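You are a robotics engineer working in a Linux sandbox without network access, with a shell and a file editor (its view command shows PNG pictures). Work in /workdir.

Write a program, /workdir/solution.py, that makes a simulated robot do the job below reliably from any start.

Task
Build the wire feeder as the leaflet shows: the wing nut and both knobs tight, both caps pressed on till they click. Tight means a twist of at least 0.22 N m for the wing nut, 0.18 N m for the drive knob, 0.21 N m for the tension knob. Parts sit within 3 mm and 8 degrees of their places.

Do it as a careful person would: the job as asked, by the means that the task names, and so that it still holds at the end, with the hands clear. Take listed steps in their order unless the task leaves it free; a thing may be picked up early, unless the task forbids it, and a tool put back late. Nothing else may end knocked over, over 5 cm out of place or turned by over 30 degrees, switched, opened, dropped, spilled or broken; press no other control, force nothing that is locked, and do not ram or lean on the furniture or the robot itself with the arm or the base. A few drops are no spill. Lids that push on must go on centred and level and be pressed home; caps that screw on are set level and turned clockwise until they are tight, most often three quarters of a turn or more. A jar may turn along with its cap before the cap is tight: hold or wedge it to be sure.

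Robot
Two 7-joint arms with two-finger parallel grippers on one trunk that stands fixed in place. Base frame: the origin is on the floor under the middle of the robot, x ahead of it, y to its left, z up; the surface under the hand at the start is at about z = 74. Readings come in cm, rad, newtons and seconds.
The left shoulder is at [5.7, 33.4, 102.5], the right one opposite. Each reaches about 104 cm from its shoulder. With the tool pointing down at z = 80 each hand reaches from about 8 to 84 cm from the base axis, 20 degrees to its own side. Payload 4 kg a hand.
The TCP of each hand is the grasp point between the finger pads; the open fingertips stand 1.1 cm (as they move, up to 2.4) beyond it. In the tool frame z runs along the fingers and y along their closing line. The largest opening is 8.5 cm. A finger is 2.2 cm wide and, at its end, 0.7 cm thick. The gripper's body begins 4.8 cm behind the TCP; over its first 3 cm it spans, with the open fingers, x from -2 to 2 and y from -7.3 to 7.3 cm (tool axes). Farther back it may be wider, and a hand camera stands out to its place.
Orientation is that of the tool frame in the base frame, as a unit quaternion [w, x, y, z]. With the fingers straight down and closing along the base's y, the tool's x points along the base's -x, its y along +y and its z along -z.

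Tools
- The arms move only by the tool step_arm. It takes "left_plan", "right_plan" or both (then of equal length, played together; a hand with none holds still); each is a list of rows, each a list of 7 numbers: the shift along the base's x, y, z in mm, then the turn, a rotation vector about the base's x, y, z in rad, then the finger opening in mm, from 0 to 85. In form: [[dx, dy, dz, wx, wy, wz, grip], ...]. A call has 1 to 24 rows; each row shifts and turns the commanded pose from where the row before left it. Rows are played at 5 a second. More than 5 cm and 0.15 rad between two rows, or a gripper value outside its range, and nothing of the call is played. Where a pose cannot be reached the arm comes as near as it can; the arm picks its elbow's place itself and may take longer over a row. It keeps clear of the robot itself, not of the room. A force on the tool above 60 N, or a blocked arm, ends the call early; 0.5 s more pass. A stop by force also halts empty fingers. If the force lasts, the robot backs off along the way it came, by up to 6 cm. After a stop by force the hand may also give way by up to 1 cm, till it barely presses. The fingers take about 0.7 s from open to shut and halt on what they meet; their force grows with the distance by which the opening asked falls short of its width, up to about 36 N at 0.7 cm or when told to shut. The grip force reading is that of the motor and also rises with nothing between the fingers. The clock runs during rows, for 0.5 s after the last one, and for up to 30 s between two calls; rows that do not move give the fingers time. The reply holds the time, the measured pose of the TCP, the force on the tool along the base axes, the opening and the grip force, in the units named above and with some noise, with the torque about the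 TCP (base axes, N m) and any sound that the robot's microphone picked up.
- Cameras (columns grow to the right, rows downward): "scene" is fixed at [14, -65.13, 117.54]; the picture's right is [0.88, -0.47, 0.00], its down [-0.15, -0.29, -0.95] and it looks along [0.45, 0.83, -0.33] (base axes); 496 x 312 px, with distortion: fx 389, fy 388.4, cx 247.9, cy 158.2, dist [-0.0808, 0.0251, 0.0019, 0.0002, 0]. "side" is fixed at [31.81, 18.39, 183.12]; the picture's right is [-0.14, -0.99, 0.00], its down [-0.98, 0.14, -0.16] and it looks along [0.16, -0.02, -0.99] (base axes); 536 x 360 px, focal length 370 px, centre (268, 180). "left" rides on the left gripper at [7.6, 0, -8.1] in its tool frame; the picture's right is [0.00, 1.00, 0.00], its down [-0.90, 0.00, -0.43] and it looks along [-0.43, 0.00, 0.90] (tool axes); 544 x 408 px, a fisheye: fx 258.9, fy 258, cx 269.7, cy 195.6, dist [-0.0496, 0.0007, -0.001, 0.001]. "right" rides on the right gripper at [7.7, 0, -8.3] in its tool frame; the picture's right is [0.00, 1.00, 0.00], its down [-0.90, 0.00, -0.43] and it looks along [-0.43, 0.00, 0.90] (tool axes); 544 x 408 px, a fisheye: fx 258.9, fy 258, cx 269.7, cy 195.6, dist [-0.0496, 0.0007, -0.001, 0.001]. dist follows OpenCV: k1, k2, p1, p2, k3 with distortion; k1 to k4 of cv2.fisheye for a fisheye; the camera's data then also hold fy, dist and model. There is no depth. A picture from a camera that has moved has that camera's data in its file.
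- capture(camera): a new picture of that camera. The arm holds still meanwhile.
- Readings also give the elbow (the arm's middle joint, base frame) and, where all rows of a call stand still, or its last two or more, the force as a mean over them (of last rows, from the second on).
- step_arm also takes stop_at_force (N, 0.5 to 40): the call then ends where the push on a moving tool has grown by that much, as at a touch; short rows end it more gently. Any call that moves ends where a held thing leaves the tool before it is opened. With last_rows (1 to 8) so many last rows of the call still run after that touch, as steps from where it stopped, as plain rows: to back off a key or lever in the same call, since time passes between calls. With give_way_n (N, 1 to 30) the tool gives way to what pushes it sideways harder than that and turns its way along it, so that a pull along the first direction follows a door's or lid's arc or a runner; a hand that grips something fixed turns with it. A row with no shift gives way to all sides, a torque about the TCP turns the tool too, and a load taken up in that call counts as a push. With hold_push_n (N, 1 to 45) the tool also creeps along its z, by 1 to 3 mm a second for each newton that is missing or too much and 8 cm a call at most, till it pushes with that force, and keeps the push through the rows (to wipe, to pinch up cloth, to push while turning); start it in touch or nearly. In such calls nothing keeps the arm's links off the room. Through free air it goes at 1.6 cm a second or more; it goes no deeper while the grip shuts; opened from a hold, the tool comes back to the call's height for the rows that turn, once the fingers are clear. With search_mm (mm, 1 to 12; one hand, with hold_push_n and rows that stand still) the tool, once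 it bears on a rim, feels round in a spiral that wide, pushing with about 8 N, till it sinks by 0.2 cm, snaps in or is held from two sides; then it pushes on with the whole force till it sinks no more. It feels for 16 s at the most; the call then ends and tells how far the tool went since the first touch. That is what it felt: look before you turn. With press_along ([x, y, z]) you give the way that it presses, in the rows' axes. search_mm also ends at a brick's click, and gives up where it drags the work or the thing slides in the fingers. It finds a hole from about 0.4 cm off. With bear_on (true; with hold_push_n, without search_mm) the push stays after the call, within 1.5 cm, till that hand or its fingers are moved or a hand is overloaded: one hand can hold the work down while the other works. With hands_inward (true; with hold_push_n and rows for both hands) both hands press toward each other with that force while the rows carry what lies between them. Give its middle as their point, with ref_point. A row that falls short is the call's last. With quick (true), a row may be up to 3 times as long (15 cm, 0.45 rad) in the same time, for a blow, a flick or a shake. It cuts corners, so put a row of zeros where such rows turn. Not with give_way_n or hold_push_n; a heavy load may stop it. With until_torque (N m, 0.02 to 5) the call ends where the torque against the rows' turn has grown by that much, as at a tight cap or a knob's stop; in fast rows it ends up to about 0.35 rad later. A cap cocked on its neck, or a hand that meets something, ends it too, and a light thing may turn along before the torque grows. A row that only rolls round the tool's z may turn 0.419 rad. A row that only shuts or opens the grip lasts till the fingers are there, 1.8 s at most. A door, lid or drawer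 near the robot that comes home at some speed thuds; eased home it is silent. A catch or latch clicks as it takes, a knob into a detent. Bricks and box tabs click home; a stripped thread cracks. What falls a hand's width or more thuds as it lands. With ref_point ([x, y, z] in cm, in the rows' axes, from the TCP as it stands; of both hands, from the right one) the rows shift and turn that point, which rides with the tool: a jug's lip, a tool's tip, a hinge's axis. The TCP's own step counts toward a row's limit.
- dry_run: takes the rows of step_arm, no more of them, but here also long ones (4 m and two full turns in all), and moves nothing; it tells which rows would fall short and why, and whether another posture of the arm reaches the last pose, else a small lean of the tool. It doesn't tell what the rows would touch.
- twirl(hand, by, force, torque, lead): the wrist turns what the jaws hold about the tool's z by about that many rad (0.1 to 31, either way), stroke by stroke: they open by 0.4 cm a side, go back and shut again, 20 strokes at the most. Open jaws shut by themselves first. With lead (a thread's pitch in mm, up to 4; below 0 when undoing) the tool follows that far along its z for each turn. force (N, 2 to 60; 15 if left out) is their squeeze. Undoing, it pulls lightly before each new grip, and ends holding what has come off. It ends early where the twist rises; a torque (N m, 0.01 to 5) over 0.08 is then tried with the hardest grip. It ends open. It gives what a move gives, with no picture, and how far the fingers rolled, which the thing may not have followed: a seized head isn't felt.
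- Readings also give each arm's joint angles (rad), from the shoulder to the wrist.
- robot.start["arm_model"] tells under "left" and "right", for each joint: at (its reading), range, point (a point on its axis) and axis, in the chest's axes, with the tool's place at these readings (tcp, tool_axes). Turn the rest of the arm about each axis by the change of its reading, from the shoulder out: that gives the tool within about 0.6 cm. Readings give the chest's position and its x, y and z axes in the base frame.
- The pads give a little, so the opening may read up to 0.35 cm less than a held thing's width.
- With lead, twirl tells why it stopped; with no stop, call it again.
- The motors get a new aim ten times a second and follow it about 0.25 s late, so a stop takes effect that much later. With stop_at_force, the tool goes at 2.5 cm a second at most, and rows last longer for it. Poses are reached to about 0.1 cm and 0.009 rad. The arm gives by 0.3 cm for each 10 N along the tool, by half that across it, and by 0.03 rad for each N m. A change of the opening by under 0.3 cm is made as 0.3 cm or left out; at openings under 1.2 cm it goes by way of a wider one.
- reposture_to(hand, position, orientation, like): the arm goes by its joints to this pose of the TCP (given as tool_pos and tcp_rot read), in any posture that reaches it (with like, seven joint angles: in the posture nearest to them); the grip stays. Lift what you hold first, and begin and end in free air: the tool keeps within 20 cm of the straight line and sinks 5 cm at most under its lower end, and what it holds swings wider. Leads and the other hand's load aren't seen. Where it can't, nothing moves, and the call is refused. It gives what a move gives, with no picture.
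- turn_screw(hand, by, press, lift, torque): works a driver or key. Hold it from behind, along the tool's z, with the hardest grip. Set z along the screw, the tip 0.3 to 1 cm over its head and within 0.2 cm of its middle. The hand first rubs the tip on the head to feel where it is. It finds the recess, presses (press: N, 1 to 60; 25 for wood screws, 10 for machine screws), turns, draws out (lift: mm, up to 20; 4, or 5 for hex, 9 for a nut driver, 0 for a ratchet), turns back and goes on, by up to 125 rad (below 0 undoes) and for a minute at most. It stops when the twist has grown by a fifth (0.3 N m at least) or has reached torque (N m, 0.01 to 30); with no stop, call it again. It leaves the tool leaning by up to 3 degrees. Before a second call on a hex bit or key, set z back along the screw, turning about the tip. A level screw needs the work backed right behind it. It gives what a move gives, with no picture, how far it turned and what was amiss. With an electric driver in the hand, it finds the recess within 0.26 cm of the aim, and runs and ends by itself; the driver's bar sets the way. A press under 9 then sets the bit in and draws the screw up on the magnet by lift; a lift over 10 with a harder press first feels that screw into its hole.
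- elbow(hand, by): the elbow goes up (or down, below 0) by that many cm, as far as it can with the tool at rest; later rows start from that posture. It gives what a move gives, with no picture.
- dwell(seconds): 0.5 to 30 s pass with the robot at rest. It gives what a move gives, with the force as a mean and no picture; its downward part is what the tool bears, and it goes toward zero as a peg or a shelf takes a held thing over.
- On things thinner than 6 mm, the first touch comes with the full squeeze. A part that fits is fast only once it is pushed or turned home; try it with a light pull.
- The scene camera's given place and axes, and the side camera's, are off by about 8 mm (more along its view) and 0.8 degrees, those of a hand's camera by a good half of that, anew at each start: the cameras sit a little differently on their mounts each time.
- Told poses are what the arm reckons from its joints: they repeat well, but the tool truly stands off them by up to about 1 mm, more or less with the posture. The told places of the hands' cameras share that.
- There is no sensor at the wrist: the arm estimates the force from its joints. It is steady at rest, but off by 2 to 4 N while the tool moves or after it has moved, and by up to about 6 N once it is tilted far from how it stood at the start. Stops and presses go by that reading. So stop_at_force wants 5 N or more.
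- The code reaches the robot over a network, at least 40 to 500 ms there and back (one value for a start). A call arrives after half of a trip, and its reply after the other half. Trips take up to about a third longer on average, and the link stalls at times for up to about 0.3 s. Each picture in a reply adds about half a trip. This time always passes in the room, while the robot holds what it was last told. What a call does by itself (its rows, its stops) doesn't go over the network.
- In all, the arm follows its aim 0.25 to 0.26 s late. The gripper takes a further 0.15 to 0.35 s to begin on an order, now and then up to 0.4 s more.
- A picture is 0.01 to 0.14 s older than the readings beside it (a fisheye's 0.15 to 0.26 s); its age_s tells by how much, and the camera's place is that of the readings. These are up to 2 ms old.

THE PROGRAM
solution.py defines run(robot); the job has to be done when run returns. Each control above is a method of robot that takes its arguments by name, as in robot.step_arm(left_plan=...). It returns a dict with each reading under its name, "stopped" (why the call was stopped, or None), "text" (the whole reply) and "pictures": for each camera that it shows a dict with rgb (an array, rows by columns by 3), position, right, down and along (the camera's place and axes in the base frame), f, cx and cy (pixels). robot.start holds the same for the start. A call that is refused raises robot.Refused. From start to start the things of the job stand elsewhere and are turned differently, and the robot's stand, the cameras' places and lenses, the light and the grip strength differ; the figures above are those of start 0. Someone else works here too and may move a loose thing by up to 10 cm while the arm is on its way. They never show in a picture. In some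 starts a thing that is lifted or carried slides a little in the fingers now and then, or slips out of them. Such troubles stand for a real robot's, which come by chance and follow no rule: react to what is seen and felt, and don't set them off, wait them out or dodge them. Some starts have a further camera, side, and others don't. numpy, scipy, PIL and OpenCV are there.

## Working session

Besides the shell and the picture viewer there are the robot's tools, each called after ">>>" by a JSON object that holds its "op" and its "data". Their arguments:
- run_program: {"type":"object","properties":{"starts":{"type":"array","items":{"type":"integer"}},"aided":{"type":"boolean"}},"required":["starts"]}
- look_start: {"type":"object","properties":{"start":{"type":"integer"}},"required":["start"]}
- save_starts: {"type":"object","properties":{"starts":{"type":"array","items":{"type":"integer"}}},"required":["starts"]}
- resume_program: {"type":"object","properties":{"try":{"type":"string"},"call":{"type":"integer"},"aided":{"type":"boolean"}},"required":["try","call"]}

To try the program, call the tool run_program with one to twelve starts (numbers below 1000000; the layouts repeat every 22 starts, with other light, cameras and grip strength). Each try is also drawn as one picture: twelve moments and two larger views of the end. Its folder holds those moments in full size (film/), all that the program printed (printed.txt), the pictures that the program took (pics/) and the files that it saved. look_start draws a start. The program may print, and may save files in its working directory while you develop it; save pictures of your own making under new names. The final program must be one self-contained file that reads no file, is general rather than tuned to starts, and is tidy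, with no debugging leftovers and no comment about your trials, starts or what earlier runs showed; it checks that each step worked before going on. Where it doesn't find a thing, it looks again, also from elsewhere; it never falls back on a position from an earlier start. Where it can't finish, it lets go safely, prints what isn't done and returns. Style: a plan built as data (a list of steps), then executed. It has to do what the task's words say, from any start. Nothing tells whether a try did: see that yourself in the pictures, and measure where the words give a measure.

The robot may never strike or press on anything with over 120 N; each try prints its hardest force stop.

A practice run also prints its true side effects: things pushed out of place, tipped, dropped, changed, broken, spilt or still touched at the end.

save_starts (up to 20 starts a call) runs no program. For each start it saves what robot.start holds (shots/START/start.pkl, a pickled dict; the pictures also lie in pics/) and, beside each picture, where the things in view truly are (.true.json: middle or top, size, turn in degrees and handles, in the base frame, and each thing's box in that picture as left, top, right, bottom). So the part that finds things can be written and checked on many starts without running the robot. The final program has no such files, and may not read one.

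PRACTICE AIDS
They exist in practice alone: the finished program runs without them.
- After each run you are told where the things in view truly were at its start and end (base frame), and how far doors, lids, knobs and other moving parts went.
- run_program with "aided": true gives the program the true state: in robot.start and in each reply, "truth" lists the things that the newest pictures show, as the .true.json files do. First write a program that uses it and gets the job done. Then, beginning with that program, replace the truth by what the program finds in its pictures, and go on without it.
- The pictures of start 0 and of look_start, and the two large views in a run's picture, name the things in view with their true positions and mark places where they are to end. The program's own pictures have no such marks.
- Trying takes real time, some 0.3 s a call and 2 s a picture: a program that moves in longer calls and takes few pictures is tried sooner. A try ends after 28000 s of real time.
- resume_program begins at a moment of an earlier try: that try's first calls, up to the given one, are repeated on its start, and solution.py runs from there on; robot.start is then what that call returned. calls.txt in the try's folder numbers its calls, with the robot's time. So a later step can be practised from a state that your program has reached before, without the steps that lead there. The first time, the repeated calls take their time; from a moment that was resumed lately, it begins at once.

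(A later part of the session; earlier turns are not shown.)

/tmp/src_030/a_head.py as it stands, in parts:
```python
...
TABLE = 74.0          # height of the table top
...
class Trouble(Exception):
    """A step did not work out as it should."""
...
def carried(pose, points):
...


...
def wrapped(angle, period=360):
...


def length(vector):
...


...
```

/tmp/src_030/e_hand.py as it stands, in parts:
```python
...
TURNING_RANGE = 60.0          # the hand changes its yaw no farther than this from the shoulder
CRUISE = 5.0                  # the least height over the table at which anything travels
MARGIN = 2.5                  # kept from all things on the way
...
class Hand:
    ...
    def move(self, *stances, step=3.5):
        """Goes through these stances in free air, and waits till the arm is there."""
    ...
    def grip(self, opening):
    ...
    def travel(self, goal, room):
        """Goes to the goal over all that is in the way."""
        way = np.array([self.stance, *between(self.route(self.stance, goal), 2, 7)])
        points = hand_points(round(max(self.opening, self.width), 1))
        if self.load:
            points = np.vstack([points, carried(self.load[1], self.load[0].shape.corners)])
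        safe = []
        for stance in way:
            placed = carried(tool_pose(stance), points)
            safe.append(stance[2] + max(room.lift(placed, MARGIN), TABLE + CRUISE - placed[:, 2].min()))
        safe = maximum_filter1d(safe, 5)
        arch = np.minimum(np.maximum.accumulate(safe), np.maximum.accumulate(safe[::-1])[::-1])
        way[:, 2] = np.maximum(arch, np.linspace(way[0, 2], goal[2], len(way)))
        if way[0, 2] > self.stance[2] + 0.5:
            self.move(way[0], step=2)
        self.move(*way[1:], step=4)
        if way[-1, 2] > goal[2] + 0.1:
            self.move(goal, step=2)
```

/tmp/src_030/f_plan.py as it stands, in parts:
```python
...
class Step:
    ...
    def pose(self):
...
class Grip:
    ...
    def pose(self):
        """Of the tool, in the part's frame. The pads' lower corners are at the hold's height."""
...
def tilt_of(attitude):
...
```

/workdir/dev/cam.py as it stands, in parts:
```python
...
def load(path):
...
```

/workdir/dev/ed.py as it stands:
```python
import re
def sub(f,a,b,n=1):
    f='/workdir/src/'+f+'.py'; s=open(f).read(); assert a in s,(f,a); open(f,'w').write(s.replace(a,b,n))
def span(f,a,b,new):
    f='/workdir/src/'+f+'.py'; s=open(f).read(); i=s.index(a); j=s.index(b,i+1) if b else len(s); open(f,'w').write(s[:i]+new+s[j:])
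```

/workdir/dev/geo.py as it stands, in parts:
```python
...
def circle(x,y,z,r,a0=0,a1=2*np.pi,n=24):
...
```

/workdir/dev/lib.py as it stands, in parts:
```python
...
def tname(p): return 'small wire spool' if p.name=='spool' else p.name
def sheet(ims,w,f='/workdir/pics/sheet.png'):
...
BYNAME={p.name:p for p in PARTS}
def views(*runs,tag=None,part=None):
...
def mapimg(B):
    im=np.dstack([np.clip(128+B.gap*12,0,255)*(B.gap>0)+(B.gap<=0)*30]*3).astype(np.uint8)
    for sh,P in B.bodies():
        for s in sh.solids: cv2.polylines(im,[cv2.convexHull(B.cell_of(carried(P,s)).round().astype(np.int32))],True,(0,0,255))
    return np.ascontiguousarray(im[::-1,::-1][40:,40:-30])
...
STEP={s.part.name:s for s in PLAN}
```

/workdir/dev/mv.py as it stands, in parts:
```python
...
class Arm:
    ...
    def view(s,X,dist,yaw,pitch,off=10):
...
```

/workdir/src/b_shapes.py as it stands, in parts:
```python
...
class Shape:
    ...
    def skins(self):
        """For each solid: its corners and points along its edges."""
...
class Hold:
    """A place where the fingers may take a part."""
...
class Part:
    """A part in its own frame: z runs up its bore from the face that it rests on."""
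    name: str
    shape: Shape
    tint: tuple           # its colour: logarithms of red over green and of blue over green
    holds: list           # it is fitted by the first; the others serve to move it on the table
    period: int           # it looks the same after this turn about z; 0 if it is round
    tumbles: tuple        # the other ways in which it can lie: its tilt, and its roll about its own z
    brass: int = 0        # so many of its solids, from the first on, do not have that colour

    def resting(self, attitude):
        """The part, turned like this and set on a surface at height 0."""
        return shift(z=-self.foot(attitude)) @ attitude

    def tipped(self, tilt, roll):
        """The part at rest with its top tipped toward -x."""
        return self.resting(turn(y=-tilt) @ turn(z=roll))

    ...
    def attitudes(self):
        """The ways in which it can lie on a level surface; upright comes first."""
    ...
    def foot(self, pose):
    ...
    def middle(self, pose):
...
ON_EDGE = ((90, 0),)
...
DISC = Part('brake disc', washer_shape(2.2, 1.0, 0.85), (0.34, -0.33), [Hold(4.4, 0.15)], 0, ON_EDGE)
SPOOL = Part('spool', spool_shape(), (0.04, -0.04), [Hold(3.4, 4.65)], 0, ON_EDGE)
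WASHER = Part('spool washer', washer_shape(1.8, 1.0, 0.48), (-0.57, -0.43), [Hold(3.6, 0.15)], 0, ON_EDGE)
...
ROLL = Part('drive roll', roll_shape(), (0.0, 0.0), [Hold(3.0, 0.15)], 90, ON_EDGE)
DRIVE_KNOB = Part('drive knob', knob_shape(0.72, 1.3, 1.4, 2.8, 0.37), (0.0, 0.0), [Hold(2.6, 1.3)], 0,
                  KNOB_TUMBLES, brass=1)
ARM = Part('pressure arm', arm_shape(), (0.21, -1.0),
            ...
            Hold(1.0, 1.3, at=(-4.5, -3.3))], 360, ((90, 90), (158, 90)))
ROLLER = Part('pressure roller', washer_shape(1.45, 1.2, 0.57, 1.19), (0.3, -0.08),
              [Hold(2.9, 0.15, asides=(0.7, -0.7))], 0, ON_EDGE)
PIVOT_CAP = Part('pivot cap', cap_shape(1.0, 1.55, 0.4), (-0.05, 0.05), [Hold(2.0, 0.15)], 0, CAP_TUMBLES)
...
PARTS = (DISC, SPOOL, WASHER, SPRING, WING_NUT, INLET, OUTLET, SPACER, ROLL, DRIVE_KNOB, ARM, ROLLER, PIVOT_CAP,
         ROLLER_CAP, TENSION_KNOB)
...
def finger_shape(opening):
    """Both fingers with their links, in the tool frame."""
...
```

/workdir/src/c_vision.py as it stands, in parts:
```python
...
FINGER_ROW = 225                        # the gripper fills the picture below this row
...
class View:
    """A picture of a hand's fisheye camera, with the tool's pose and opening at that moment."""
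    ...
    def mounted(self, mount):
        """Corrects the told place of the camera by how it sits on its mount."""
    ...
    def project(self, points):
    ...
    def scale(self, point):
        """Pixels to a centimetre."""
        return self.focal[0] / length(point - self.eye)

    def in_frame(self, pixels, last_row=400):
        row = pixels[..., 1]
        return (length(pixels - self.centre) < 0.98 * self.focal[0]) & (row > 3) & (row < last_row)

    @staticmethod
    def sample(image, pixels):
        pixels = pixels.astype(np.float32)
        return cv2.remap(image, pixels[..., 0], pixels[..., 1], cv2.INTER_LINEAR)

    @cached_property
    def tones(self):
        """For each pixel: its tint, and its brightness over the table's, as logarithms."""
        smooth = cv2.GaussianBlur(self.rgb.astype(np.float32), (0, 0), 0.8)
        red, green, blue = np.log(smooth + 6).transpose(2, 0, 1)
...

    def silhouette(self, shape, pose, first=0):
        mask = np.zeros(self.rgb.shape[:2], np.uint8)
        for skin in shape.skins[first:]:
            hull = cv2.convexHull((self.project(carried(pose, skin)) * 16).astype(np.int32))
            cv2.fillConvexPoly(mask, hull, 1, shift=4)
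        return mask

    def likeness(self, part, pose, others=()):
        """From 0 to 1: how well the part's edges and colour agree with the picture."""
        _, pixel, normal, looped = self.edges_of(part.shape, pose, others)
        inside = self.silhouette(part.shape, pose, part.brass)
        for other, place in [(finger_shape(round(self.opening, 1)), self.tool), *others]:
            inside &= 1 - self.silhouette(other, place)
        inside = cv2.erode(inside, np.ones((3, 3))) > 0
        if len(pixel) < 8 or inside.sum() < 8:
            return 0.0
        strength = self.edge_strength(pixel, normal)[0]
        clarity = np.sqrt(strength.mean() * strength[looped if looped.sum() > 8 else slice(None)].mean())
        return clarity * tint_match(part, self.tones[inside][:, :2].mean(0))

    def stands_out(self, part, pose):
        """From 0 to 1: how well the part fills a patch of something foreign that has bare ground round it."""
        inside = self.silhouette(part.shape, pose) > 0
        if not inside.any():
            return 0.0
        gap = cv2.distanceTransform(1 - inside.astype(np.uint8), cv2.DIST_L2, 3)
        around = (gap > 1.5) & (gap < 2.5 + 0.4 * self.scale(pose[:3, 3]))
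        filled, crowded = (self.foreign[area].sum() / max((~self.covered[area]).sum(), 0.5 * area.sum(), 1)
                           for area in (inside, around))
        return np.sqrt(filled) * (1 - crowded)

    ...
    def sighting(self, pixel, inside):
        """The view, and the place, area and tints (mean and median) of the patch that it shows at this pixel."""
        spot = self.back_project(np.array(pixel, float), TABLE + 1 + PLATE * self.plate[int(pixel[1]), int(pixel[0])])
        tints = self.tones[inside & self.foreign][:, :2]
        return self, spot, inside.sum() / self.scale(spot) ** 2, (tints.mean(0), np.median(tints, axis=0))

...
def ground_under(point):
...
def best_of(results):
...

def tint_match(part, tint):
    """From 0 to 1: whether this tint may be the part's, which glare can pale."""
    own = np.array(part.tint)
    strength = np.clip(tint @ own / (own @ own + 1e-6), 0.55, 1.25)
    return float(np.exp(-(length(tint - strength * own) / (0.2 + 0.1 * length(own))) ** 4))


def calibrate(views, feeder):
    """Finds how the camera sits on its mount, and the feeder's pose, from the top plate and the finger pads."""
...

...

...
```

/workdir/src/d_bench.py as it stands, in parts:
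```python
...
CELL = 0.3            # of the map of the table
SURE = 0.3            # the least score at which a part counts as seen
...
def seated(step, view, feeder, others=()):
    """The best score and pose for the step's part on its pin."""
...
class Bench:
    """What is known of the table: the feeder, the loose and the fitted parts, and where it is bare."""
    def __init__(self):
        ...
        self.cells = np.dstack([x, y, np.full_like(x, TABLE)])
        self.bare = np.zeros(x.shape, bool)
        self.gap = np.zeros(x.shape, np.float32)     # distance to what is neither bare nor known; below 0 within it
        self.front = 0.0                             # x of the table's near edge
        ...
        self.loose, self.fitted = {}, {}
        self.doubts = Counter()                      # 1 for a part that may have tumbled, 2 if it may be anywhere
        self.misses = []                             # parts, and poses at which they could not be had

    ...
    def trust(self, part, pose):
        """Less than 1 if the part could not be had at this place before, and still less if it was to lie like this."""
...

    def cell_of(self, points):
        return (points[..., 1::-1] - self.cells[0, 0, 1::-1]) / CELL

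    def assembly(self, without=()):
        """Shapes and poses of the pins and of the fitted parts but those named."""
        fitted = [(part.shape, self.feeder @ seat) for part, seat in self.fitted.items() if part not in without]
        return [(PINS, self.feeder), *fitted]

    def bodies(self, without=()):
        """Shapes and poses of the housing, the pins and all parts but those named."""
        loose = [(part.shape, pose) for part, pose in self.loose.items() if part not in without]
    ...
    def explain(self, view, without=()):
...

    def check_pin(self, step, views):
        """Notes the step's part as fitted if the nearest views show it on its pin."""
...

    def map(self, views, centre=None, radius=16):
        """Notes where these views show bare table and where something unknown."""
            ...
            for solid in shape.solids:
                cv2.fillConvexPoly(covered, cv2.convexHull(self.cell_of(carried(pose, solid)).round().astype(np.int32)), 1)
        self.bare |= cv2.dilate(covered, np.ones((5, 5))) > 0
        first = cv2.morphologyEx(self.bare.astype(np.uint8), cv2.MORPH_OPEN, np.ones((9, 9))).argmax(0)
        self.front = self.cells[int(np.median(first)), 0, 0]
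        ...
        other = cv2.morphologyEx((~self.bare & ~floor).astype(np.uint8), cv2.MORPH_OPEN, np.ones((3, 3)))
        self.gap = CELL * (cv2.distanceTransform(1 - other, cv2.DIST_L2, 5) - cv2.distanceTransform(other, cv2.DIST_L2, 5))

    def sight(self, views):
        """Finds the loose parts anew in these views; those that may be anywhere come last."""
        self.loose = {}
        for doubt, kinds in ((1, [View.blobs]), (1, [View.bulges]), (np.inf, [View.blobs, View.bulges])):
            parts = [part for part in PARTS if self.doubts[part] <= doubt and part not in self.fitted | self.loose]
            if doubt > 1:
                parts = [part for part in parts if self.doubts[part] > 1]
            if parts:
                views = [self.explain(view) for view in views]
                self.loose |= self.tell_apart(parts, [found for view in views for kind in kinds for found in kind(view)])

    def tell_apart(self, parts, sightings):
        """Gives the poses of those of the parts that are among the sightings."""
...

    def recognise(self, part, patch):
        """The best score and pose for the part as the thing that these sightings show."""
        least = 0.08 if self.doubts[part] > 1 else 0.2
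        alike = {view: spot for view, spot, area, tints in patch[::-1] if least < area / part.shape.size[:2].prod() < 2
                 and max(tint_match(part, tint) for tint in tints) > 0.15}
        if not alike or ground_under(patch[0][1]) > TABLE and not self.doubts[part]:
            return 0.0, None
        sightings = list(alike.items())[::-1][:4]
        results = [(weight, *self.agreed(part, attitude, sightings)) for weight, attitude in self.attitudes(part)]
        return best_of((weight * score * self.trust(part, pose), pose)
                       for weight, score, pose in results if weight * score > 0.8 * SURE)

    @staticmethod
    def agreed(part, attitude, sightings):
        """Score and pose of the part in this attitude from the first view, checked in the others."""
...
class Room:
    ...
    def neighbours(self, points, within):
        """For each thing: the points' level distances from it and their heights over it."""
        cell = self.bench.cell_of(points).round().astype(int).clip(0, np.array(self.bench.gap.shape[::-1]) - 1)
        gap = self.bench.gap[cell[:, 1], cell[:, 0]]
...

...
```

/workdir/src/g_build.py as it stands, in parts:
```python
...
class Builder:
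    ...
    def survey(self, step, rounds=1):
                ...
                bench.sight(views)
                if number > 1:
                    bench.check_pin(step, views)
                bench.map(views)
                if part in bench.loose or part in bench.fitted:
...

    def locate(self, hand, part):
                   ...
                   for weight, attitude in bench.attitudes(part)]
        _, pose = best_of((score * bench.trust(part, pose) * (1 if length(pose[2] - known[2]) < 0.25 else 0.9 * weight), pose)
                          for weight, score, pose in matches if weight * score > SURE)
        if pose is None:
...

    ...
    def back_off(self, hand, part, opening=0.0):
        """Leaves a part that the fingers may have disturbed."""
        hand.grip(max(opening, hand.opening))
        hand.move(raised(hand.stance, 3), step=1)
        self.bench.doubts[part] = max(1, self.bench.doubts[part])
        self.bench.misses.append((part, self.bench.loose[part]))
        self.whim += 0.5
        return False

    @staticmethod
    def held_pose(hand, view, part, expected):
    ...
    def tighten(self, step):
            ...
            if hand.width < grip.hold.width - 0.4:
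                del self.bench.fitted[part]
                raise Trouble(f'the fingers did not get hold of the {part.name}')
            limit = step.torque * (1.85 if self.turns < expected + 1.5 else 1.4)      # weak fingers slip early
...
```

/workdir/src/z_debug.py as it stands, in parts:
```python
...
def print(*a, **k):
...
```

View /workdir/pics/sheet.png

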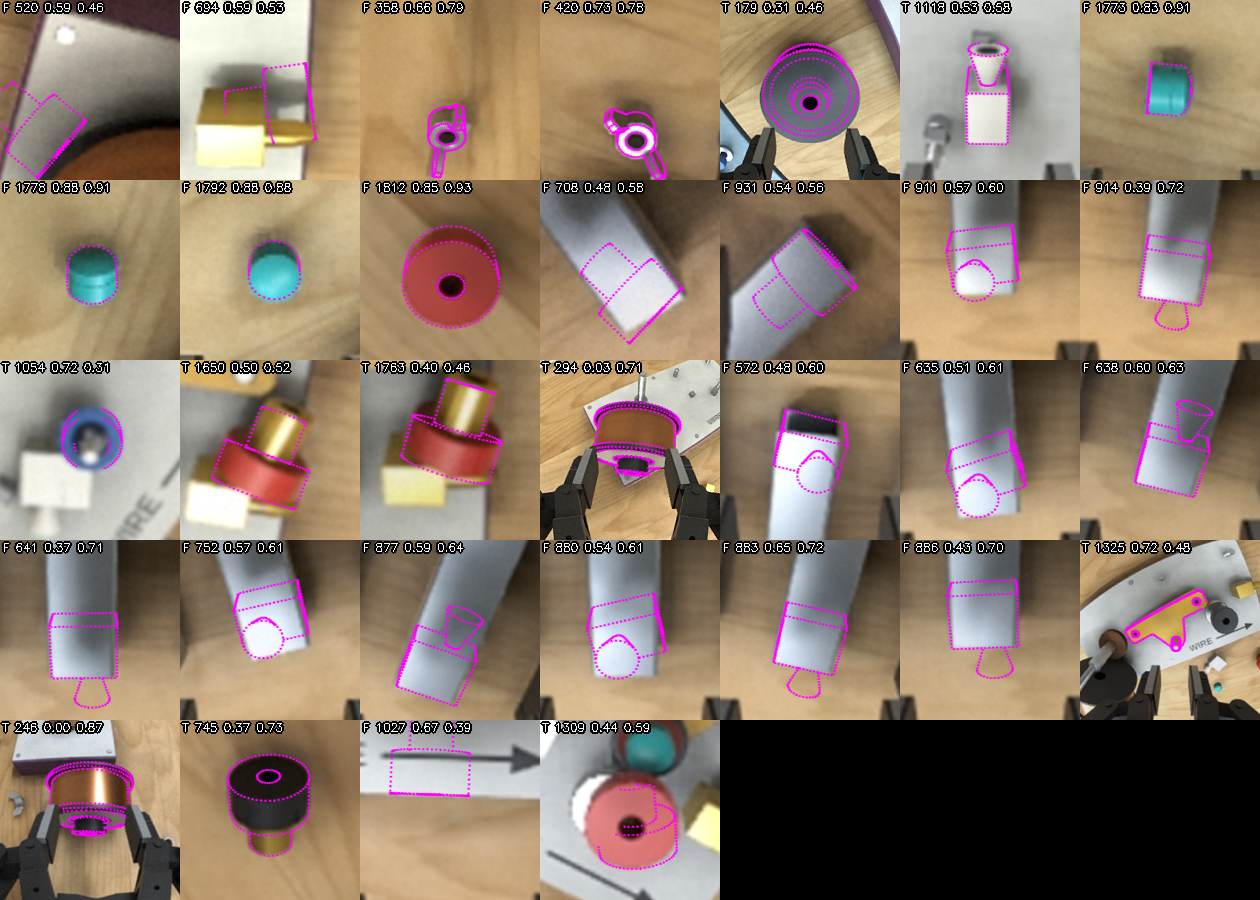

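```bash
cd /workdir; cat > /tmp/t5.py <<'EOF'
exec(open('/workdir/dev/lib.py').read())
import collections
R=collections.defaultdict(list)
for d in views('027','030','031','032',tag='locate'):
    p,t,v=d['p'],d['t'],d['v']
    if not t or length(p.middle(d['known'])-t['centre'])>.5 or abs(tilt_of(d['known'])-t['tilt'])>25: continue
    m=cv2.erode(v.silhouette(p.shape,d['known'],p.brass)&(1-v.silhouette(finger_shape(round(v.opening,1)),v.tool)),np.ones((3,3)))>0
    R[p.name,t['tilt']>30].append([*v.tones[m].mean(0),tint_match(p,v.tones[m][:,:2].mean(0))])
for k,v in sorted(R.items()):
    v=np.array(v); print('%-16s'%k[0],int(k[1]),'%3d'%len(v),'r',np.percentile(v[:,0],[0,50,100]),'b',np.percentile(v[:,1],[0,50,100]),'L',np.percentile(v[:,2],[0,50,100]),'m %.2f'%v[:,3].min())
EOF
python3 /tmp/t5.py
```

```text
brake disc       0  22 r [0.29 0.32 0.32] b [-0.33 -0.3  -0.27] L [-0.86 -0.56 -0.46] m 1.00
brake spring     0  17 r [0.04 0.06 0.1 ] b [-0.12 -0.08 -0.05] L [-0.9  -0.56 -0.42] m 1.00
brake spring     1   2 r [0.05 0.05 0.06] b [-0.05 -0.05 -0.04] L [-0.31 -0.23 -0.15] m 1.00
drive knob       0  16 r [0.   0.02 0.03] b [-0.05 -0.03 -0.01] L [-0.98 -0.74 -0.51] m 0.99
drive knob       1   1 r [0.11 0.11 0.11] b [-0.14 -0.14 -0.14] L [-1.42 -1.42 -1.42] m 0.50
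drive roll       0  18 r [-0.    0.01  0.03] b [-0.05 -0.02  0.03] L [-0.29  0.17  0.46] m 0.99
inlet guide      0  19 r [-0.01  0.03  0.04] b [-0.09 -0.06  0.01] L [0.08 0.26 0.36] m 1.00
inlet guide      1   9 r [0.01 0.02 0.08] b [-0.15 -0.06 -0.04] L [-0.32 -0.15  0.22] m 0.98
outlet guide     0  18 r [0.1  0.2  0.24] b [-0.73 -0.67 -0.32] L [-0.37 -0.14  0.2 ] m 1.00
outlet guide     1   4 r [0.09 0.21 0.22] b [-0.73 -0.71 -0.38] L [-0.28 -0.19  0.14] m 1.00
pivot cap        0  17 r [-0.01 -0.    0.02] b [-0.05 -0.01  0.01] L [-0.49 -0.31 -0.13] m 0.97
pivot cap        1   1 r [0.02 0.02 0.02] b [-0.02 -0.02 -0.02] L [-0.72 -0.72 -0.72] m 0.99
pressure arm     0  25 r [0.18 0.21 0.23] b [-1.02 -0.79 -0.53] L [-0.05  0.09  0.15] m 1.00
pressure roller  0  16 r [0.32 0.42 0.47] b [-0.13 -0.12 -0.06] L [-1.12 -0.98 -0.63] m 0.97
roller cap       0  17 r [-0.79 -0.73 -0.48] b [-0.11 -0.04 -0.02] L [-0.21 -0.03  0.04] m 0.98
roller cap       1   8 r [-0.84 -0.73 -0.54] b [-0.11 -0.03  0.02] L [-0.38 -0.18 -0.06] m 0.98
shaft spacer     0  23 r [-0.24 -0.16 -0.06] b [0.13 0.27 0.33] L [-0.69 -0.52 -0.29] m 0.98
spool            0  19 r [-0.01  0.    0.02] b [-0.06 -0.04 -0.02] L [-0.34 -0.25 -0.19] m 1.00
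spool            1   2 r [0.26 0.27 0.27] b [-0.31 -0.3  -0.29] L [-0.75 -0.72 -0.68] m 0.00
spool washer     0  14 r [-0.5  -0.45 -0.38] b [-0.42 -0.38 -0.32] L [-0.26 -0.05  0.  ] m 1.00
tension knob     0  17 r [0.56 0.7  0.89] b [-0.16 -0.1  -0.02] L [-0.9  -0.59 -0.38] m 1.00
tension knob     1   2 r [0.61 0.78 0.94] b [-0.25 -0.25 -0.25] L [-1.04 -0.79 -0.54] m 0.85
wing nut         0  15 r [0.02 0.04 0.09] b [-0.12 -0.06 -0.02] L [-0.47 -0.27  0.  ] m 0.99
wing nut         1  19 r [0.   0.04 0.08] b [-0.12 -0.06  0.02] L [-0.34 -0.15  0.24] m 0.99
```

```bash
cd /workdir; cat > /tmp/e5.py <<'EOF'
exec(open('/workdir/dev/ed.py').read())
sub('b_shapes','''    brass: int = 0        # so many of its solids, from the first on, do not have that colour
''','''    side_tint: tuple = None     # its colour as it lies on its side, if that is another one
''')
sub('b_shapes','''[Hold(2.6, 1.3)], 0,
                  KNOB_TUMBLES, brass=1)''','''[Hold(2.6, 1.3)], 0,
                  KNOB_TUMBLES, (0.18, -0.35))''')
sub('b_shapes','KNOB_TUMBLES, brass=1)','KNOB_TUMBLES, (0.65, -0.4))')
sub('b_shapes','[Hold(3.4, 4.65)], 0, ON_EDGE)','[Hold(3.4, 4.65)], 0, ON_EDGE, (0.3, -0.35))')
sub('b_shapes','(0.3, -0.08),\n','(0.38, -0.1),\n')
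sub('c_vision','''    def silhouette(self, shape, pose, first=0):
        mask = np.zeros(self.rgb.shape[:2], np.uint8)
        for skin in shape.skins[first:]:''','''    def silhouette(self, shape, pose):
        mask = np.zeros(self.rgb.shape[:2], np.uint8)
        for skin in shape.skins:''')
sub('c_vision','self.silhouette(part.shape, pose, part.brass)','self.silhouette(part.shape, pose)')
sub('c_vision','area and tints (mean and median) of','area and tint of')
sub('c_vision','''        tints = self.tones[inside & self.foreign][:, :2]
        return self, spot, inside.sum() / self.scale(spot) ** 2, (tints.mean(0), np.median(tints, axis=0))''','''        return self, spot, inside.sum() / self.scale(spot) ** 2, self.tones[inside & self.foreign][:, :2].mean(0)''')
sub('c_vision','tint_match(part, self.tones[inside][:, :2].mean(0))','tint_match(part, self.tones[inside][:, :2].mean(0), pose[2, 2] < 0.9)')
span('c_vision','def tint_match','def calibrate','''def tint_match(part, tint, tipped):
    """From 0 to 1: whether this tint may be the part's, which glare can pale."""
    own = np.array([part.tint, tipped and part.side_tint or part.tint])
    strength = np.clip(own @ tint / (length(own) ** 2 + 1e-6), 0.55, 1.25)
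    return np.exp(-(length(tint - strength[:, None] * own) / (0.2 + 0.1 * length(own))) ** 4).max()


''')
span('d_bench','''    def recognise(''','''    @staticmethod
    def agreed''','''    def recognise(self, part, patch):
        """The best score and pose for the part as the thing that these sightings show."""
        doubt, spot = self.doubts[part], patch[0][1]
        areas = np.array([0.08 if doubt > 1 else 0.2, 2]) * part.shape.size[:2].prod()
        alike = {view: spot for view, spot, area, tint in patch[::-1]
                 if areas[0] < area < areas[1] and tint_match(part, tint, doubt > 0) > 0.15}
        if not alike or ground_under(spot) > TABLE and not doubt or self.taken(part, spot):
            return 0.0, None
        sightings = list(alike.items())[::-1][:4]
        results = [(weight, *self.agreed(part, attitude, sightings)) for weight, attitude in self.attitudes(part)]
        return best_of((weight * score * self.trust(part, pose), pose) for weight, score, pose in results
                       if weight * score > 0.8 * SURE and not self.taken(part, part.middle(pose)))

''')
sub('d_bench','''    def cell_of(self, points):
        return (points[..., 1::-1] - self.cells[0, 0, 1::-1]) / CELL
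''','''    def cell_of(self, points):
        """Column and row in the map."""
        cell = (points[..., 1::-1] - self.cells[0, 0, 1::-1]) / CELL
        return cell.round().astype(np.int32).clip(0, np.array(self.bare.shape[::-1], np.int32) - 1)

    def taken(self, part, point):
        """Whether something else stood at this point while the part was elsewhere."""
        column, row = self.cell_of(point)
        return part in self.met and self.doubts[part] < 5 and not self.once_bare[row, column]
''')
sub('d_bench','cv2.convexHull(self.cell_of(carried(pose, solid)).round().astype(np.int32))','cv2.convexHull(self.cell_of(carried(pose, solid)))')
sub('d_bench','self.bench.cell_of(points).round().astype(int).clip(0, np.array(self.bench.gap.shape[::-1]) - 1)','self.bench.cell_of(points)')
sub('d_bench','''        self.bare = np.zeros(x.shape, bool)
''','''        self.bare, self.once_bare = np.zeros((2, *x.shape), bool)
''')
sub('d_bench','''        self.doubts = Counter()''','''        self.met = set()                             # the parts that have been on the map
        self.doubts = Counter()''')
sub('d_bench','''        first = cv2.morph''','''        self.once_bare |= self.bare
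        self.met |= set(self.loose)
        first = cv2.morph''')
EOF
python3 /tmp/e5.py; sed -i 's/B.cell_of(carried(P,s)).round().astype(np.int32)/B.cell_of(carried(P,s))/' dev/lib.py
cat > dev/t_replay.py <<'EOF'
exec(open('/workdir/dev/lib.py').read())
# replays the first survey after each drop: python3 t_replay.py RUN_startS [part filter]
import re,itertools
run=sys.argv[1]; D=views(run); M={d['side']:d['mount'] for d in D}
S=[list(g) for k,g in itertools.groupby(D,lambda d:d['tag']=='tour') if k]
for d in D: d['v'].mounted(M[d['side']])
log=open(glob.glob(f'/workdir/runs/{run}/log.txt')[0]).read()
drops=[(int(n),BYNAME[a or b]) for n,a,b in re.findall(r'#(\d+) (?:DROPPED ([a-z ]+?) \d|!! the ([a-z ]+) slipped)',log)]
B0=Bench(); B0.feeder=next(d['feeder'] for d in D if d['feeder'] is not None); V0=[d['v'] for d in S[0][:12]]
c=f'/tmp/b0_{run}.pkl'
try: B0.loose={BYNAME[k]:x for k,x in pickle.load(open(c,'rb')).items()}
except FileNotFoundError: B0.sight(V0); pickle.dump({p.name:x for p,x in B0.loose.items()},open(c,'wb'))
B0.map(V0)
if len(sys.argv)>2 and sys.argv[2]=='map':
    cv2.imwrite('/workdir/pics/sheet.png',(B0.once_bare[::-1,::-1]*255).astype(np.uint8)); sys.exit()
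for n,p in drops:
    if len(sys.argv)>2 and p.name not in sys.argv[2].split(','): continue
    later=[s for s in S if s[0]['n']>n]
    if not later: continue
    s=later[0]; T={}
    for d in s: T.update(d['T'])
    t=T.get(tname(p)); st=STEP[p.name]
    if not t: print(run,n,p.name,'not in view'); continue
    if len(sys.argv)<3 and t['tilt']<5 and t['foot_top_z'][0]<74.2: continue
    B=Bench(); B.feeder=s[-1]['feeder']; B.fitted={BYNAME[k]:x for k,x in s[0]['fitted'].items()}; B.once_bare=B0.once_bare; B.met=B0.met
    more=[x for x in later[:3] if len(x)>=20 and x[0]['fitted'].keys()==s[0]['fitted'].keys()]
    out=[]
    for lvl,V in ((1,s[:12]),(2,more and more[0][:20])):
        if not V: continue
        B.doubts[p]=lvl; sc=[]; ag=Bench.agreed
        def a2(q,*a):
            x=ag(q,*a)
            if q is p and x[1] is not None and not B.taken(p,p.middle(x[1])): sc.append(x)
            return x
        B.agreed=a2; V=[d['v'] for d in V]; t0=time.time()
        if lvl==1: B.sight(V); others={q:x for q,x in B.loose.items() if q is not p}
        else:
            B.loose=dict(others); VV=[B.explain(v) for v in V]; B.loose|=B.tell_apart([p],[f for v in VV for k in (View.blobs,View.bulges) for f in k(v)])
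        e=lambda P: length(p.middle(P)-t['centre'])
        tr=best_of(x for x in sc if e(x[1])<1); fa=best_of(x for x in sc if e(x[1])>=1)
        seat=(B.feeder@st.pose)[:3,3]; near=sorted([v for v in V if v.in_frame(v.project(seat),FINGER_ROW)],key=lambda v:length(v.eye-seat))[:5]
        pin=np.median([seated(st,v,B.feeder)[0] for v in near])
        ok=p in B.loose and e(B.loose[p])<1 and abs(wrapped(tilt_of(B.loose[p])-t['tilt'],180 if p.tumbles==ON_EDGE else 360))<25
        out.append('L%d %s true %.2f false %.2f%s pin %.2f %.0fs'%(lvl,'OK' if ok else 'none' if p not in B.loose else 'BAD(%d)'%tilt_of(B.loose[p]),tr[0],fa[0],p.middle(fa[1]).round() if fa[0]>.2 else '',pin,time.time()-t0))
        if ok: break
    print(run[4:],n,p.name,t['centre'],t['tilt'],'|',' | '.join(out),flush=True)
EOF
export OMP_NUM_THREADS=1; (for r in 031_start7 031_start8 031_start9 032_start10 032_start11 032_start12 032_start13; do echo $r; done) | timeout 1500 xargs -P2 -I{} sh -c 'python3 dev/t_replay.py {} > /tmp/rp_{}.txt 2>&1'; cat /tmp/rp_03*.txt
```

```text
Still running in the background as job /tmp/bash_jobs.1000/276d7bf3bc95 (pid 7260).
```

```bash
cat /tmp/rp_03*.txt
```

```text
start7 240 inlet guide [56.4, -14.4, 75.3] 180 | L1 OK true 0.57 false 0.40[ 36. -16.  76.] pin 0.15 17s
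start7 478 drive knob [70.0, -14.2, 75.2] 72 | L1 OK true 0.49 false 0.33[66.  7. 75.] pin 0.14 10s
start7 1381 pressure arm [59.8, -3.6, 81.2] 22 | L1 none true 0.15 false 0.19 pin 0.25 5s | L2 BAD(158) true 0.31 false 0.34[ 57. -11.  76.] pin 0.23 151s
start8 370 wing nut [70.2, 17.9, 74.8] 90 | L1 OK true 0.55 false 0.35[ 55. -29.  75.] pin 0.39 19s
start8 502 shaft spacer [60.9, -0.9, 79.3] 180 | L1 OK true 0.52 false 0.19 pin 0.19 5s
start8 580 drive knob [51.5, -7.6, 80.2] 0 | L1 OK true 0.32 false 0.32[ 47. -18.  75.] pin 0.12 10s
start8 707 pressure arm [60.3, -3.5, 80.3] 0 | L1 OK true 0.44 false 0.08 pin 0.25 3s
start8 888 tension knob [62.7, -22.8, 75.5] 90 | L1 OK true 0.51 false 0.30[ 63. -22.  75.] pin 0.00 3s
start9 139 spool [57.3, 23.7, 76.9] 180 | L1 OK true 0.25 false 0.13 pin 0.11 15s
start9 1076 inlet guide [57.4, -5.4, 80.1] 0 | L1 BAD(90) true 0.30 false 0.37[ 67. -24.  75.] pin 0.11 23s
start9 1165 outlet guide [51.2, -27.5, 74.8] 90 | L1 OK true 0.48 false 0.39[ 51. -26.  75.] pin 0.00 15s
start9 1474 pivot cap [59.2, -24.7, 74.8] 180 | L1 OK true 0.71 false 0.36[38. -5. 75.] pin 0.00 9s
start9 1569 roller cap [61.9, 15.5, 74.8] 90 | L1 BAD(0) true 0.73 false 0.00 pin 0.00 5s | L2 BAD(90) true 0.00 false 0.78[67. 18. 75.] pin 0.00 3s
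start10 350 inlet guide [60.8, -26.8, 74.8] 90 | L1 OK true 0.34 false 0.41[ 51. -27.  75.] pin 0.12 17s
start10 605 drive knob [30.8, -21.4, 75.3] 90 | L1 OK true 0.35 false 0.28[ 58. -16.  80.] pin 0.19 11s
start10 1103 pivot cap [61.8, -8.8, 80.7] 0 | L1 BAD(90) true 0.00 false 0.40[ 71. -55.  75.] pin 0.55 4s | L2 BAD(0) true 0.08 false 0.43[ 71. -55.  75.] pin 0.61 22s
start10 1214 roller cap [72.8, -7.2, 74.7] 180 | L1 OK true 0.72 false 0.00 pin 0.00 2s
start11 174 brake spring [48.9, 13.8, 74.9] 90 | L1 BAD(90) true 0.29 false 0.42[ 39. -28.  75.] pin 0.03 17s | L2 OK true 0.39 false 0.33[51. -4. 80.] pin 0.00 15s
start11 586 inlet guide [55.3, -5.2, 79.6] 90 | L1 BAD(90) true 0.27 false 0.40[74.  3. 76.] pin 0.13 16s | L2 BAD(90) true 0.31 false 0.43[ 71. -56.  75.] pin 0.14 119s
start11 944 shaft spacer [55.5, -8.0, 80.7] 17 | L1 none true 0.00 false 0.17 pin 0.39 9s | L2 BAD(0) true 0.31 false 0.34[55. -8. 82.] pin 0.37 18s
start11 1309 pressure roller [58.6, -8.1, 80.4] 0 | L1 none true 0.00 false 0.23[ 39. -28.  75.] pin 0.65 8s | L2 BAD(90) true 0.20 false 0.24[ 65. -27.  75.] pin 0.68 21s
start11 1547 tension knob [59.2, -13.8, 80.3] 90 | L1 BAD(90) true 0.26 false 0.30[ 63. -19.  76.] pin 0.00 5s | L2 BAD(69) true 0.32 false 0.34[ 62. -19.  75.] pin 0.00 16s
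start12 65 brake disc [59.1, 21.9, 79.3] 0 | L1 OK true 0.57 false 0.29[59. 24. 74.] pin 0.04 15s
start12 133 spool [52.7, 19.8, 83.8] 90 | L1 OK true 0.39 false 0.17 pin 0.10 14s
start12 533 inlet guide [53.7, 5.0, 80.1] 0 | L1 BAD(90) true 0.24 false 0.37[48. 10. 76.] pin 0.08 28s | L2 BAD(90) true 0.26 false 0.31[47.  9. 75.] pin 0.07 174s
start12 902 outlet guide [47.2, -6.6, 74.8] 90 | L1 OK true 0.38 false 0.25[48. -7. 76.] pin 0.00 19s
start12 1262 pressure arm [55.6, 8.0, 80.8] 13 | L1 none true 0.18 false 0.17 pin 0.00 21s | L2 OK true 0.29 false 0.27[55.  8. 80.] pin 0.00 190s
start12 1411 roller cap [59.7, 7.9, 79.6] 90 | L1 OK true 0.41 false 0.00 pin 0.00 8s
start13 145 spool [53.5, 19.7, 79.0] 90 | L1 OK true 0.63 false 0.03 pin 0.12 16s
start13 481 inlet guide [55.5, -17.5, 75.8] 90 | L1 OK true 0.37 false 0.40[ 58. -25.  75.] pin 0.09 29s
start13 706 drive knob [32.1, -16.7, 75.3] 90 | L1 OK true 0.43 false 0.27[ 33. -16.  75.] pin 0.14 17s
start13 1208 tension knob [56.4, -8.6, 82.5] 0 | L1 BAD(90) true 0.00 false 0.44[53. -3. 80.] pin 0.00 8s | L2 OK true 0.48 false 0.47[ 55. -10.  81.] pin 0.00 18s
```

```bash
cd /workdir; python3 dev/t_replay.py 032_start11 map; python3 - <<'EOF'
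import cv2,glob,numpy as np
m=cv2.imread('/workdir/pics/sheet.png'); 
for x,y in ((71,-56),(49,-39),(77,-52.5)): cv2.circle(m,(int(m.shape[1]-1-(y+70)/.3),int(m.shape[0]-1-(x-12)/.3)),3,(0,0,255),1)
s=cv2.imread(sorted(glob.glob('/workdir/runs/032_start11/pics/*right*.png'))[3]); s=cv2.resize(s,None,fx=m.shape[0]/s.shape[0],fy=m.shape[0]/s.shape[0])
cv2.imwrite('/workdir/pics/sheet.png',np.hstack([m,s]))
EOF
```

```text
(no output)
```

View /workdir/pics/sheet.png

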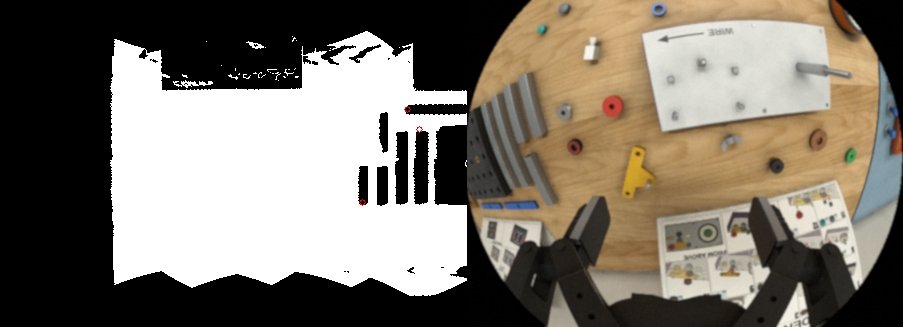

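```bash
cd /workdir; cat > /tmp/e6.py <<'EOF'
exec(open('/workdir/dev/ed.py').read())
sub('d_bench','''        self.once_bare |= self.bare
        self.met |= set(self.loose)
''','')
sub('d_bench','''cv2.distanceTransform(other, cv2.DIST_L2, 5))
''','''cv2.distanceTransform(other, cv2.DIST_L2, 5))
        self.once_bare |= (self.gap > 1.2) & ~floor
        self.met |= set(self.loose)
''')
span('d_bench','    def check_pin(','    def map(self','''    def check_pin(self, step, views, least):
        """Notes the step's part as fitted if the nearest views show it on its pin with this score."""
        seat = self.feeder @ step.pose
        views = [view for view in views if view.in_frame(view.project(seat[:3, 3]), FINGER_ROW)]
        nearest = sorted(views, key=lambda view: length(view.eye - seat[:3, 3]))[:5]
        score = np.median([seated(step, view, self.feeder)[0] for view in nearest] or 0)
        if score * self.trust(step.part, seat) > least:
            self.loose.pop(step.part, None)
            self.fitted.setdefault(step.part, step.pose)

''')
sub('g_build','''                if number > 1:
                    bench.check_pin(step, views)
''','''                if part in bench.met:
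                    bench.check_pin(step, views, 1.45 * SURE if number < 3 or part in bench.loose else SURE)
''')
sub('g_build','''                del self.bench.fitted[part]
                raise Trouble(f'the fingers did not get hold''','''                self.bench.misses.append((part, self.bench.feeder @ self.bench.fitted.pop(part)))
                raise Trouble(f'the fingers did not get hold''')
sub('g_build','if weight * score > SURE)','if weight * score > least)')
sub('g_build','''        _, pose = best_of((score * bench.trust''','''        least = SURE if part.foot(known) < TABLE + 0.5 else 0.7 * SURE      # the feeder is a busy background
        _, pose = best_of((score * bench.trust''')
sub('g_build','''        hand.grip(max(opening, hand.opening))
''','''        empty = hand.width < 0.3
        hand.grip(max(opening, hand.opening))
''')
sub('g_build','''        self.bench.doubts[part] = max(1, self.bench.doubts[part])
        self.bench.misses.append((part, self.bench.loose[part]))
''','''        self.bench.misses.append((part, self.bench.loose[part]))
        if empty:
            raise Trouble(f'the fingers did not find the {part.name}')
        self.bench.doubts[part] = max(1, self.bench.doubts[part])
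''')
# carry low and unhurried
sub('e_hand','CRUISE = 5.0 ','CRUISE = 4.0 ')
sub('e_hand','''        way[:, 2] = np.maximum(arch, np.linspace(way[0, 2], goal[2], len(way)))
''','''        way[:, 2] = arch if self.load else np.maximum(arch, np.linspace(way[0, 2], goal[2], len(way)))
''')
sub('e_hand','''        self.move(*way[1:], step=4)
        if way[-1, 2] > goal[2] + 0.1:''','''        self.move(*way[1:], step=2.5 if self.load else 4)
        if abs(way[-1, 2] - goal[2]) > 0.1:''')
sub('e_hand','''"""Goes to the goal over all that is in the way."""''','''"""Goes to the goal over all that is in the way; a part is carried as low as that allows."""''')
EOF
python3 /tmp/e6.py; sed -n '/def travel(self, goal/,$p' src/e_hand.py; sed -i "s/'BAD(%d)'%tilt_of(B.loose\[p\])/'BAD(%d,%s)'%(tilt_of(B.loose[p]),p.middle(B.loose[p]).round())/" dev/t_replay.py; export OMP_NUM_THREADS=1; python3 dev/t_replay.py 032_start11 > /tmp/a.txt & python3 dev/t_replay.py 032_start10; python3 dev/t_replay.py 031_start9 "inlet guide"; wait; cat /tmp/a.txt
```

```text
    def travel(self, goal, room):
        """Goes to the goal over all that is in the way; a part is carried as low as that allows."""
        way = np.array([self.stance, *between(self.route(self.stance, goal), 2, 7)])
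        points = hand_points(round(max(self.opening, self.width), 1))
        if self.load:
            points = np.vstack([points, carried(self.load[1], self.load[0].shape.corners)])
        safe = []
        for stance in way:
            placed = carried(tool_pose(stance), points)
            safe.append(stance[2] + max(room.lift(placed, MARGIN), TABLE + CRUISE - placed[:, 2].min()))
        safe = maximum_filter1d(safe, 5)
        arch = np.minimum(np.maximum.accumulate(safe), np.maximum.accumulate(safe[::-1])[::-1])
        way[:, 2] = arch if self.load else np.maximum(arch, np.linspace(way[0, 2], goal[2], len(way)))
        if way[0, 2] > self.stance[2] + 0.5:
            self.move(way[0], step=2)
        self.move(*way[1:], step=2.5 if self.load else 4)
        if abs(way[-1, 2] - goal[2]) > 0.1:
            self.move(goal, step=2)
start10 350 inlet guide [60.8, -26.8, 74.8] 90 | L1 OK true 0.34 false 0.41[ 51. -27.  75.] pin 0.12 17s
start10 605 drive knob [30.8, -21.4, 75.3] 90 | L1 OK true 0.35 false 0.28[ 58. -16.  80.] pin 0.19 11s
start10 1103 pivot cap [61.8, -8.8, 80.7] 0 | L1 BAD(90,[57.  7. 80.]) true 0.00 false 0.36[57.  7. 80.] pin 0.55 3s | L2 BAD(90,[57.  7. 80.]) true 0.08 false 0.35[57.  7. 80.] pin 0.61 19s
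start10 1214 roller cap [72.8, -7.2, 74.7] 180 | L1 OK true 0.72 false 0.00 pin 0.00 2s
start9 1076 inlet guide [57.4, -5.4, 80.1] 0 | L1 BAD(90,[58. -5. 80.]) true 0.30 false 0.37[ 67. -24.  75.] pin 0.11 20s
start11 174 brake spring [48.9, 13.8, 74.9] 90 | L1 BAD(90,[ 48. -27.  75.]) true 0.29 false 0.42[ 39. -28.  75.] pin 0.03 16s | L2 OK true 0.39 false 0.33[51. -4. 80.] pin 0.00 14s
start11 586 inlet guide [55.3, -5.2, 79.6] 90 | L1 OK true 0.27 false 0.40[74.  3. 76.] pin 0.13 15s
start11 944 shaft spacer [55.5, -8.0, 80.7] 17 | L1 none true 0.00 false 0.17 pin 0.39 7s | L2 BAD(0,[55. -8. 82.]) true 0.31 false 0.34[55. -8. 82.] pin 0.37 16s
start11 1309 pressure roller [58.6, -8.1, 80.4] 0 | L1 none true 0.00 false 0.23[ 39. -28.  75.] pin 0.65 6s | L2 BAD(90,[ 65. -27.  75.]) true 0.20 false 0.24[ 65. -27.  75.] pin 0.68 17s
start11 1547 tension knob [59.2, -13.8, 80.3] 90 | L1 BAD(90,[ 63. -19.  76.]) true 0.26 false 0.30[ 63. -19.  76.] pin 0.00 4s | L2 BAD(69,[ 62. -19.  75.]) true 0.32 false 0.34[ 62. -19.  75.] pin 0.00 13s
```

```bash
cd /workdir; cat > /tmp/e7.py <<'EOF'
exec(open('/workdir/dev/ed.py').read())
span('d_bench','    def sight(','    def tell_apart','''    def sight(self, views):
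        """Finds the loose parts anew in these views: first those that stand free and upright, then the rest."""
        self.loose = {}
        for doubt, kinds in ((0, [View.blobs]), (np.inf, [View.blobs, View.bulges])):
            parts = [part for part in PARTS if self.doubts[part] <= doubt and part not in self.fitted | self.loose]
            if parts:
                sightings = [found for view in map(self.explain, views) for kind in kinds for found in kind(view)]
                self.loose |= self.tell_apart(parts, sightings)

''')
EOF
python3 /tmp/e7.py; export OMP_NUM_THREADS=1; sed -i 's/^    for lvl,V in ((1,s\[:12\]),(2,more and more\[0\]\[:20\])):/    for lvl,V in ((1,s[:12]),(2,p is not ARM and more and more[0][:20])):/' dev/t_replay.py; (for r in 032_start11 032_start12 031_start7 031_start8 031_start9 032_start10  032_start13; do echo $r; done) | timeout 570 xargs -P2 -I{} sh -c 'python3 dev/t_replay.py {} > /tmp/rp_{}.txt 2>&1'; cat /tmp/rp_03*.txt | sed 's/ pin [0-9.]*//g; s/  */ /g'
```

```text
start7 240 inlet guide [56.4, -14.4, 75.3] 180 | L1 OK true 0.57 false 0.39[ 64. -39. 75.] 16s
start7 478 drive knob [70.0, -14.2, 75.2] 72 | L1 OK true 0.49 false 0.33[66. 7. 75.] 12s
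start7 1381 pressure arm [59.8, -3.6, 81.2] 22 | L1 none true 0.15 false 0.17 4s
start8 370 wing nut [70.2, 17.9, 74.8] 90 | L1 OK true 0.55 false 0.22[ 56. -10. 80.] 19s
start8 502 shaft spacer [60.9, -0.9, 79.3] 180 | L1 OK true 0.56 false 0.14 6s
start8 580 drive knob [51.5, -7.6, 80.2] 0 | L1 OK true 0.42 false 0.29[63. 15. 80.] 10s
start8 707 pressure arm [60.3, -3.5, 80.3] 0 | L1 OK true 0.42 false 0.26[63. -2. 80.] 4s
start8 888 tension knob [62.7, -22.8, 75.5] 90 | L1 OK true 0.51 false 0.30[ 63. -22. 75.] 2s
start9 139 spool [57.3, 23.7, 76.9] 180 | L1 OK true 0.25 false 0.20[57. 22. 79.] 13s
start9 1076 inlet guide [57.4, -5.4, 80.1] 0 | L1 BAD(90,[58. -8. 80.]) true 0.29 false 0.29[58. -8. 80.] 19s
start9 1165 outlet guide [51.2, -27.5, 74.8] 90 | L1 OK true 0.57 false 0.39[ 51. -26. 76.] 12s
start9 1474 pivot cap [59.2, -24.7, 74.8] 180 | L1 OK true 0.71 false 0.29[50. 12. 80.] 9s
start9 1569 roller cap [61.9, 15.5, 74.8] 90 | L1 OK true 0.74 false 0.00 4s
start10 350 inlet guide [60.8, -26.8, 74.8] 90 | L1 OK true 0.48 false 0.31[ 60. -26. 75.] 18s
start10 605 drive knob [30.8, -21.4, 75.3] 90 | L1 OK true 0.45 false 0.28[ 58. -16. 80.] 12s
start10 1103 pivot cap [61.8, -8.8, 80.7] 0 | L1 BAD(180,[50. 7. 80.]) true 0.00 false 0.31[50. 7. 80.] 6s | L2 BAD(90,[57. 7. 80.]) true 0.08 false 0.35[57. 7. 80.] 25s
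start10 1214 roller cap [72.8, -7.2, 74.7] 180 | L1 OK true 0.72 false 0.00 2s
start11 174 brake spring [48.9, 13.8, 74.9] 90 | L1 BAD(0,[49. 14. 75.]) true 0.29 false 0.20 16s | L2 OK true 0.39 false 0.33[51. -4. 80.] 14s
start11 586 inlet guide [55.3, -5.2, 79.6] 90 | L1 BAD(0,[57. 12. 80.]) true 0.26 false 0.29[57. 12. 80.] 16s | L2 OK true 0.31 false 0.31[59. 12. 81.] 114s
start11 944 shaft spacer [55.5, -8.0, 80.7] 17 | L1 none true 0.00 false 0.19 7s | L2 BAD(0,[55. -8. 82.]) true 0.31 false 0.34[55. -8. 82.] 17s
start11 1309 pressure roller [58.6, -8.1, 80.4] 0 | L1 none true 0.00 false 0.21[ 64. -27. 75.] 6s | L2 BAD(90,[ 65. -27. 75.]) true 0.20 false 0.24[ 65. -27. 75.] 18s
start11 1547 tension knob [59.2, -13.8, 80.3] 90 | L1 BAD(90,[ 63. -19. 76.]) true 0.26 false 0.30[ 63. -19. 76.] 4s | L2 BAD(69,[ 62. -19. 75.]) true 0.32 false 0.34[ 62. -19. 75.] 12s
start12 65 brake disc [59.1, 21.9, 79.3] 0 | L1 OK true 0.57 false 0.29[59. 22. 81.] 15s
start12 133 spool [52.7, 19.8, 83.8] 90 | L1 OK true 0.51 false 0.17 16s
start12 533 inlet guide [53.7, 5.0, 80.1] 0 | L1 BAD(90,[48. 10. 76.]) true 0.23 false 0.37[48. 10. 76.] 23s | L2 BAD(90,[47. 9. 75.]) true 0.26 false 0.31[47. 9. 75.] 167s
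start12 902 outlet guide [47.2, -6.6, 74.8] 90 | L1 OK true 0.26 false 0.19 19s
start12 1262 pressure arm [55.6, 8.0, 80.8] 13 | L1 none true 0.18 false 0.17 16s
start12 1411 roller cap [59.7, 7.9, 79.6] 90 | L1 BAD(0,[60. 8. 80.]) true 0.51 false 0.00 7s
start13 145 spool [53.5, 19.7, 79.0] 90 | L1 OK true 0.66 false 0.09 17s
start13 481 inlet guide [55.5, -17.5, 75.8] 90 | L1 BAD(0,[ 55. -17. 75.]) true 0.38 false 0.32[ 56. -17. 75.] 26s
start13 706 drive knob [32.1, -16.7, 75.3] 90 | L1 OK true 0.43 false 0.27[ 33. -16. 75.] 15s
start13 1208 tension knob [56.4, -8.6, 82.5] 0 | L1 BAD(90,[53. -3. 80.]) true 0.00 false 0.44[53. -3. 80.] 7s | L2 OK true 0.48 false 0.47[ 55. -10. 81.] 17s
```

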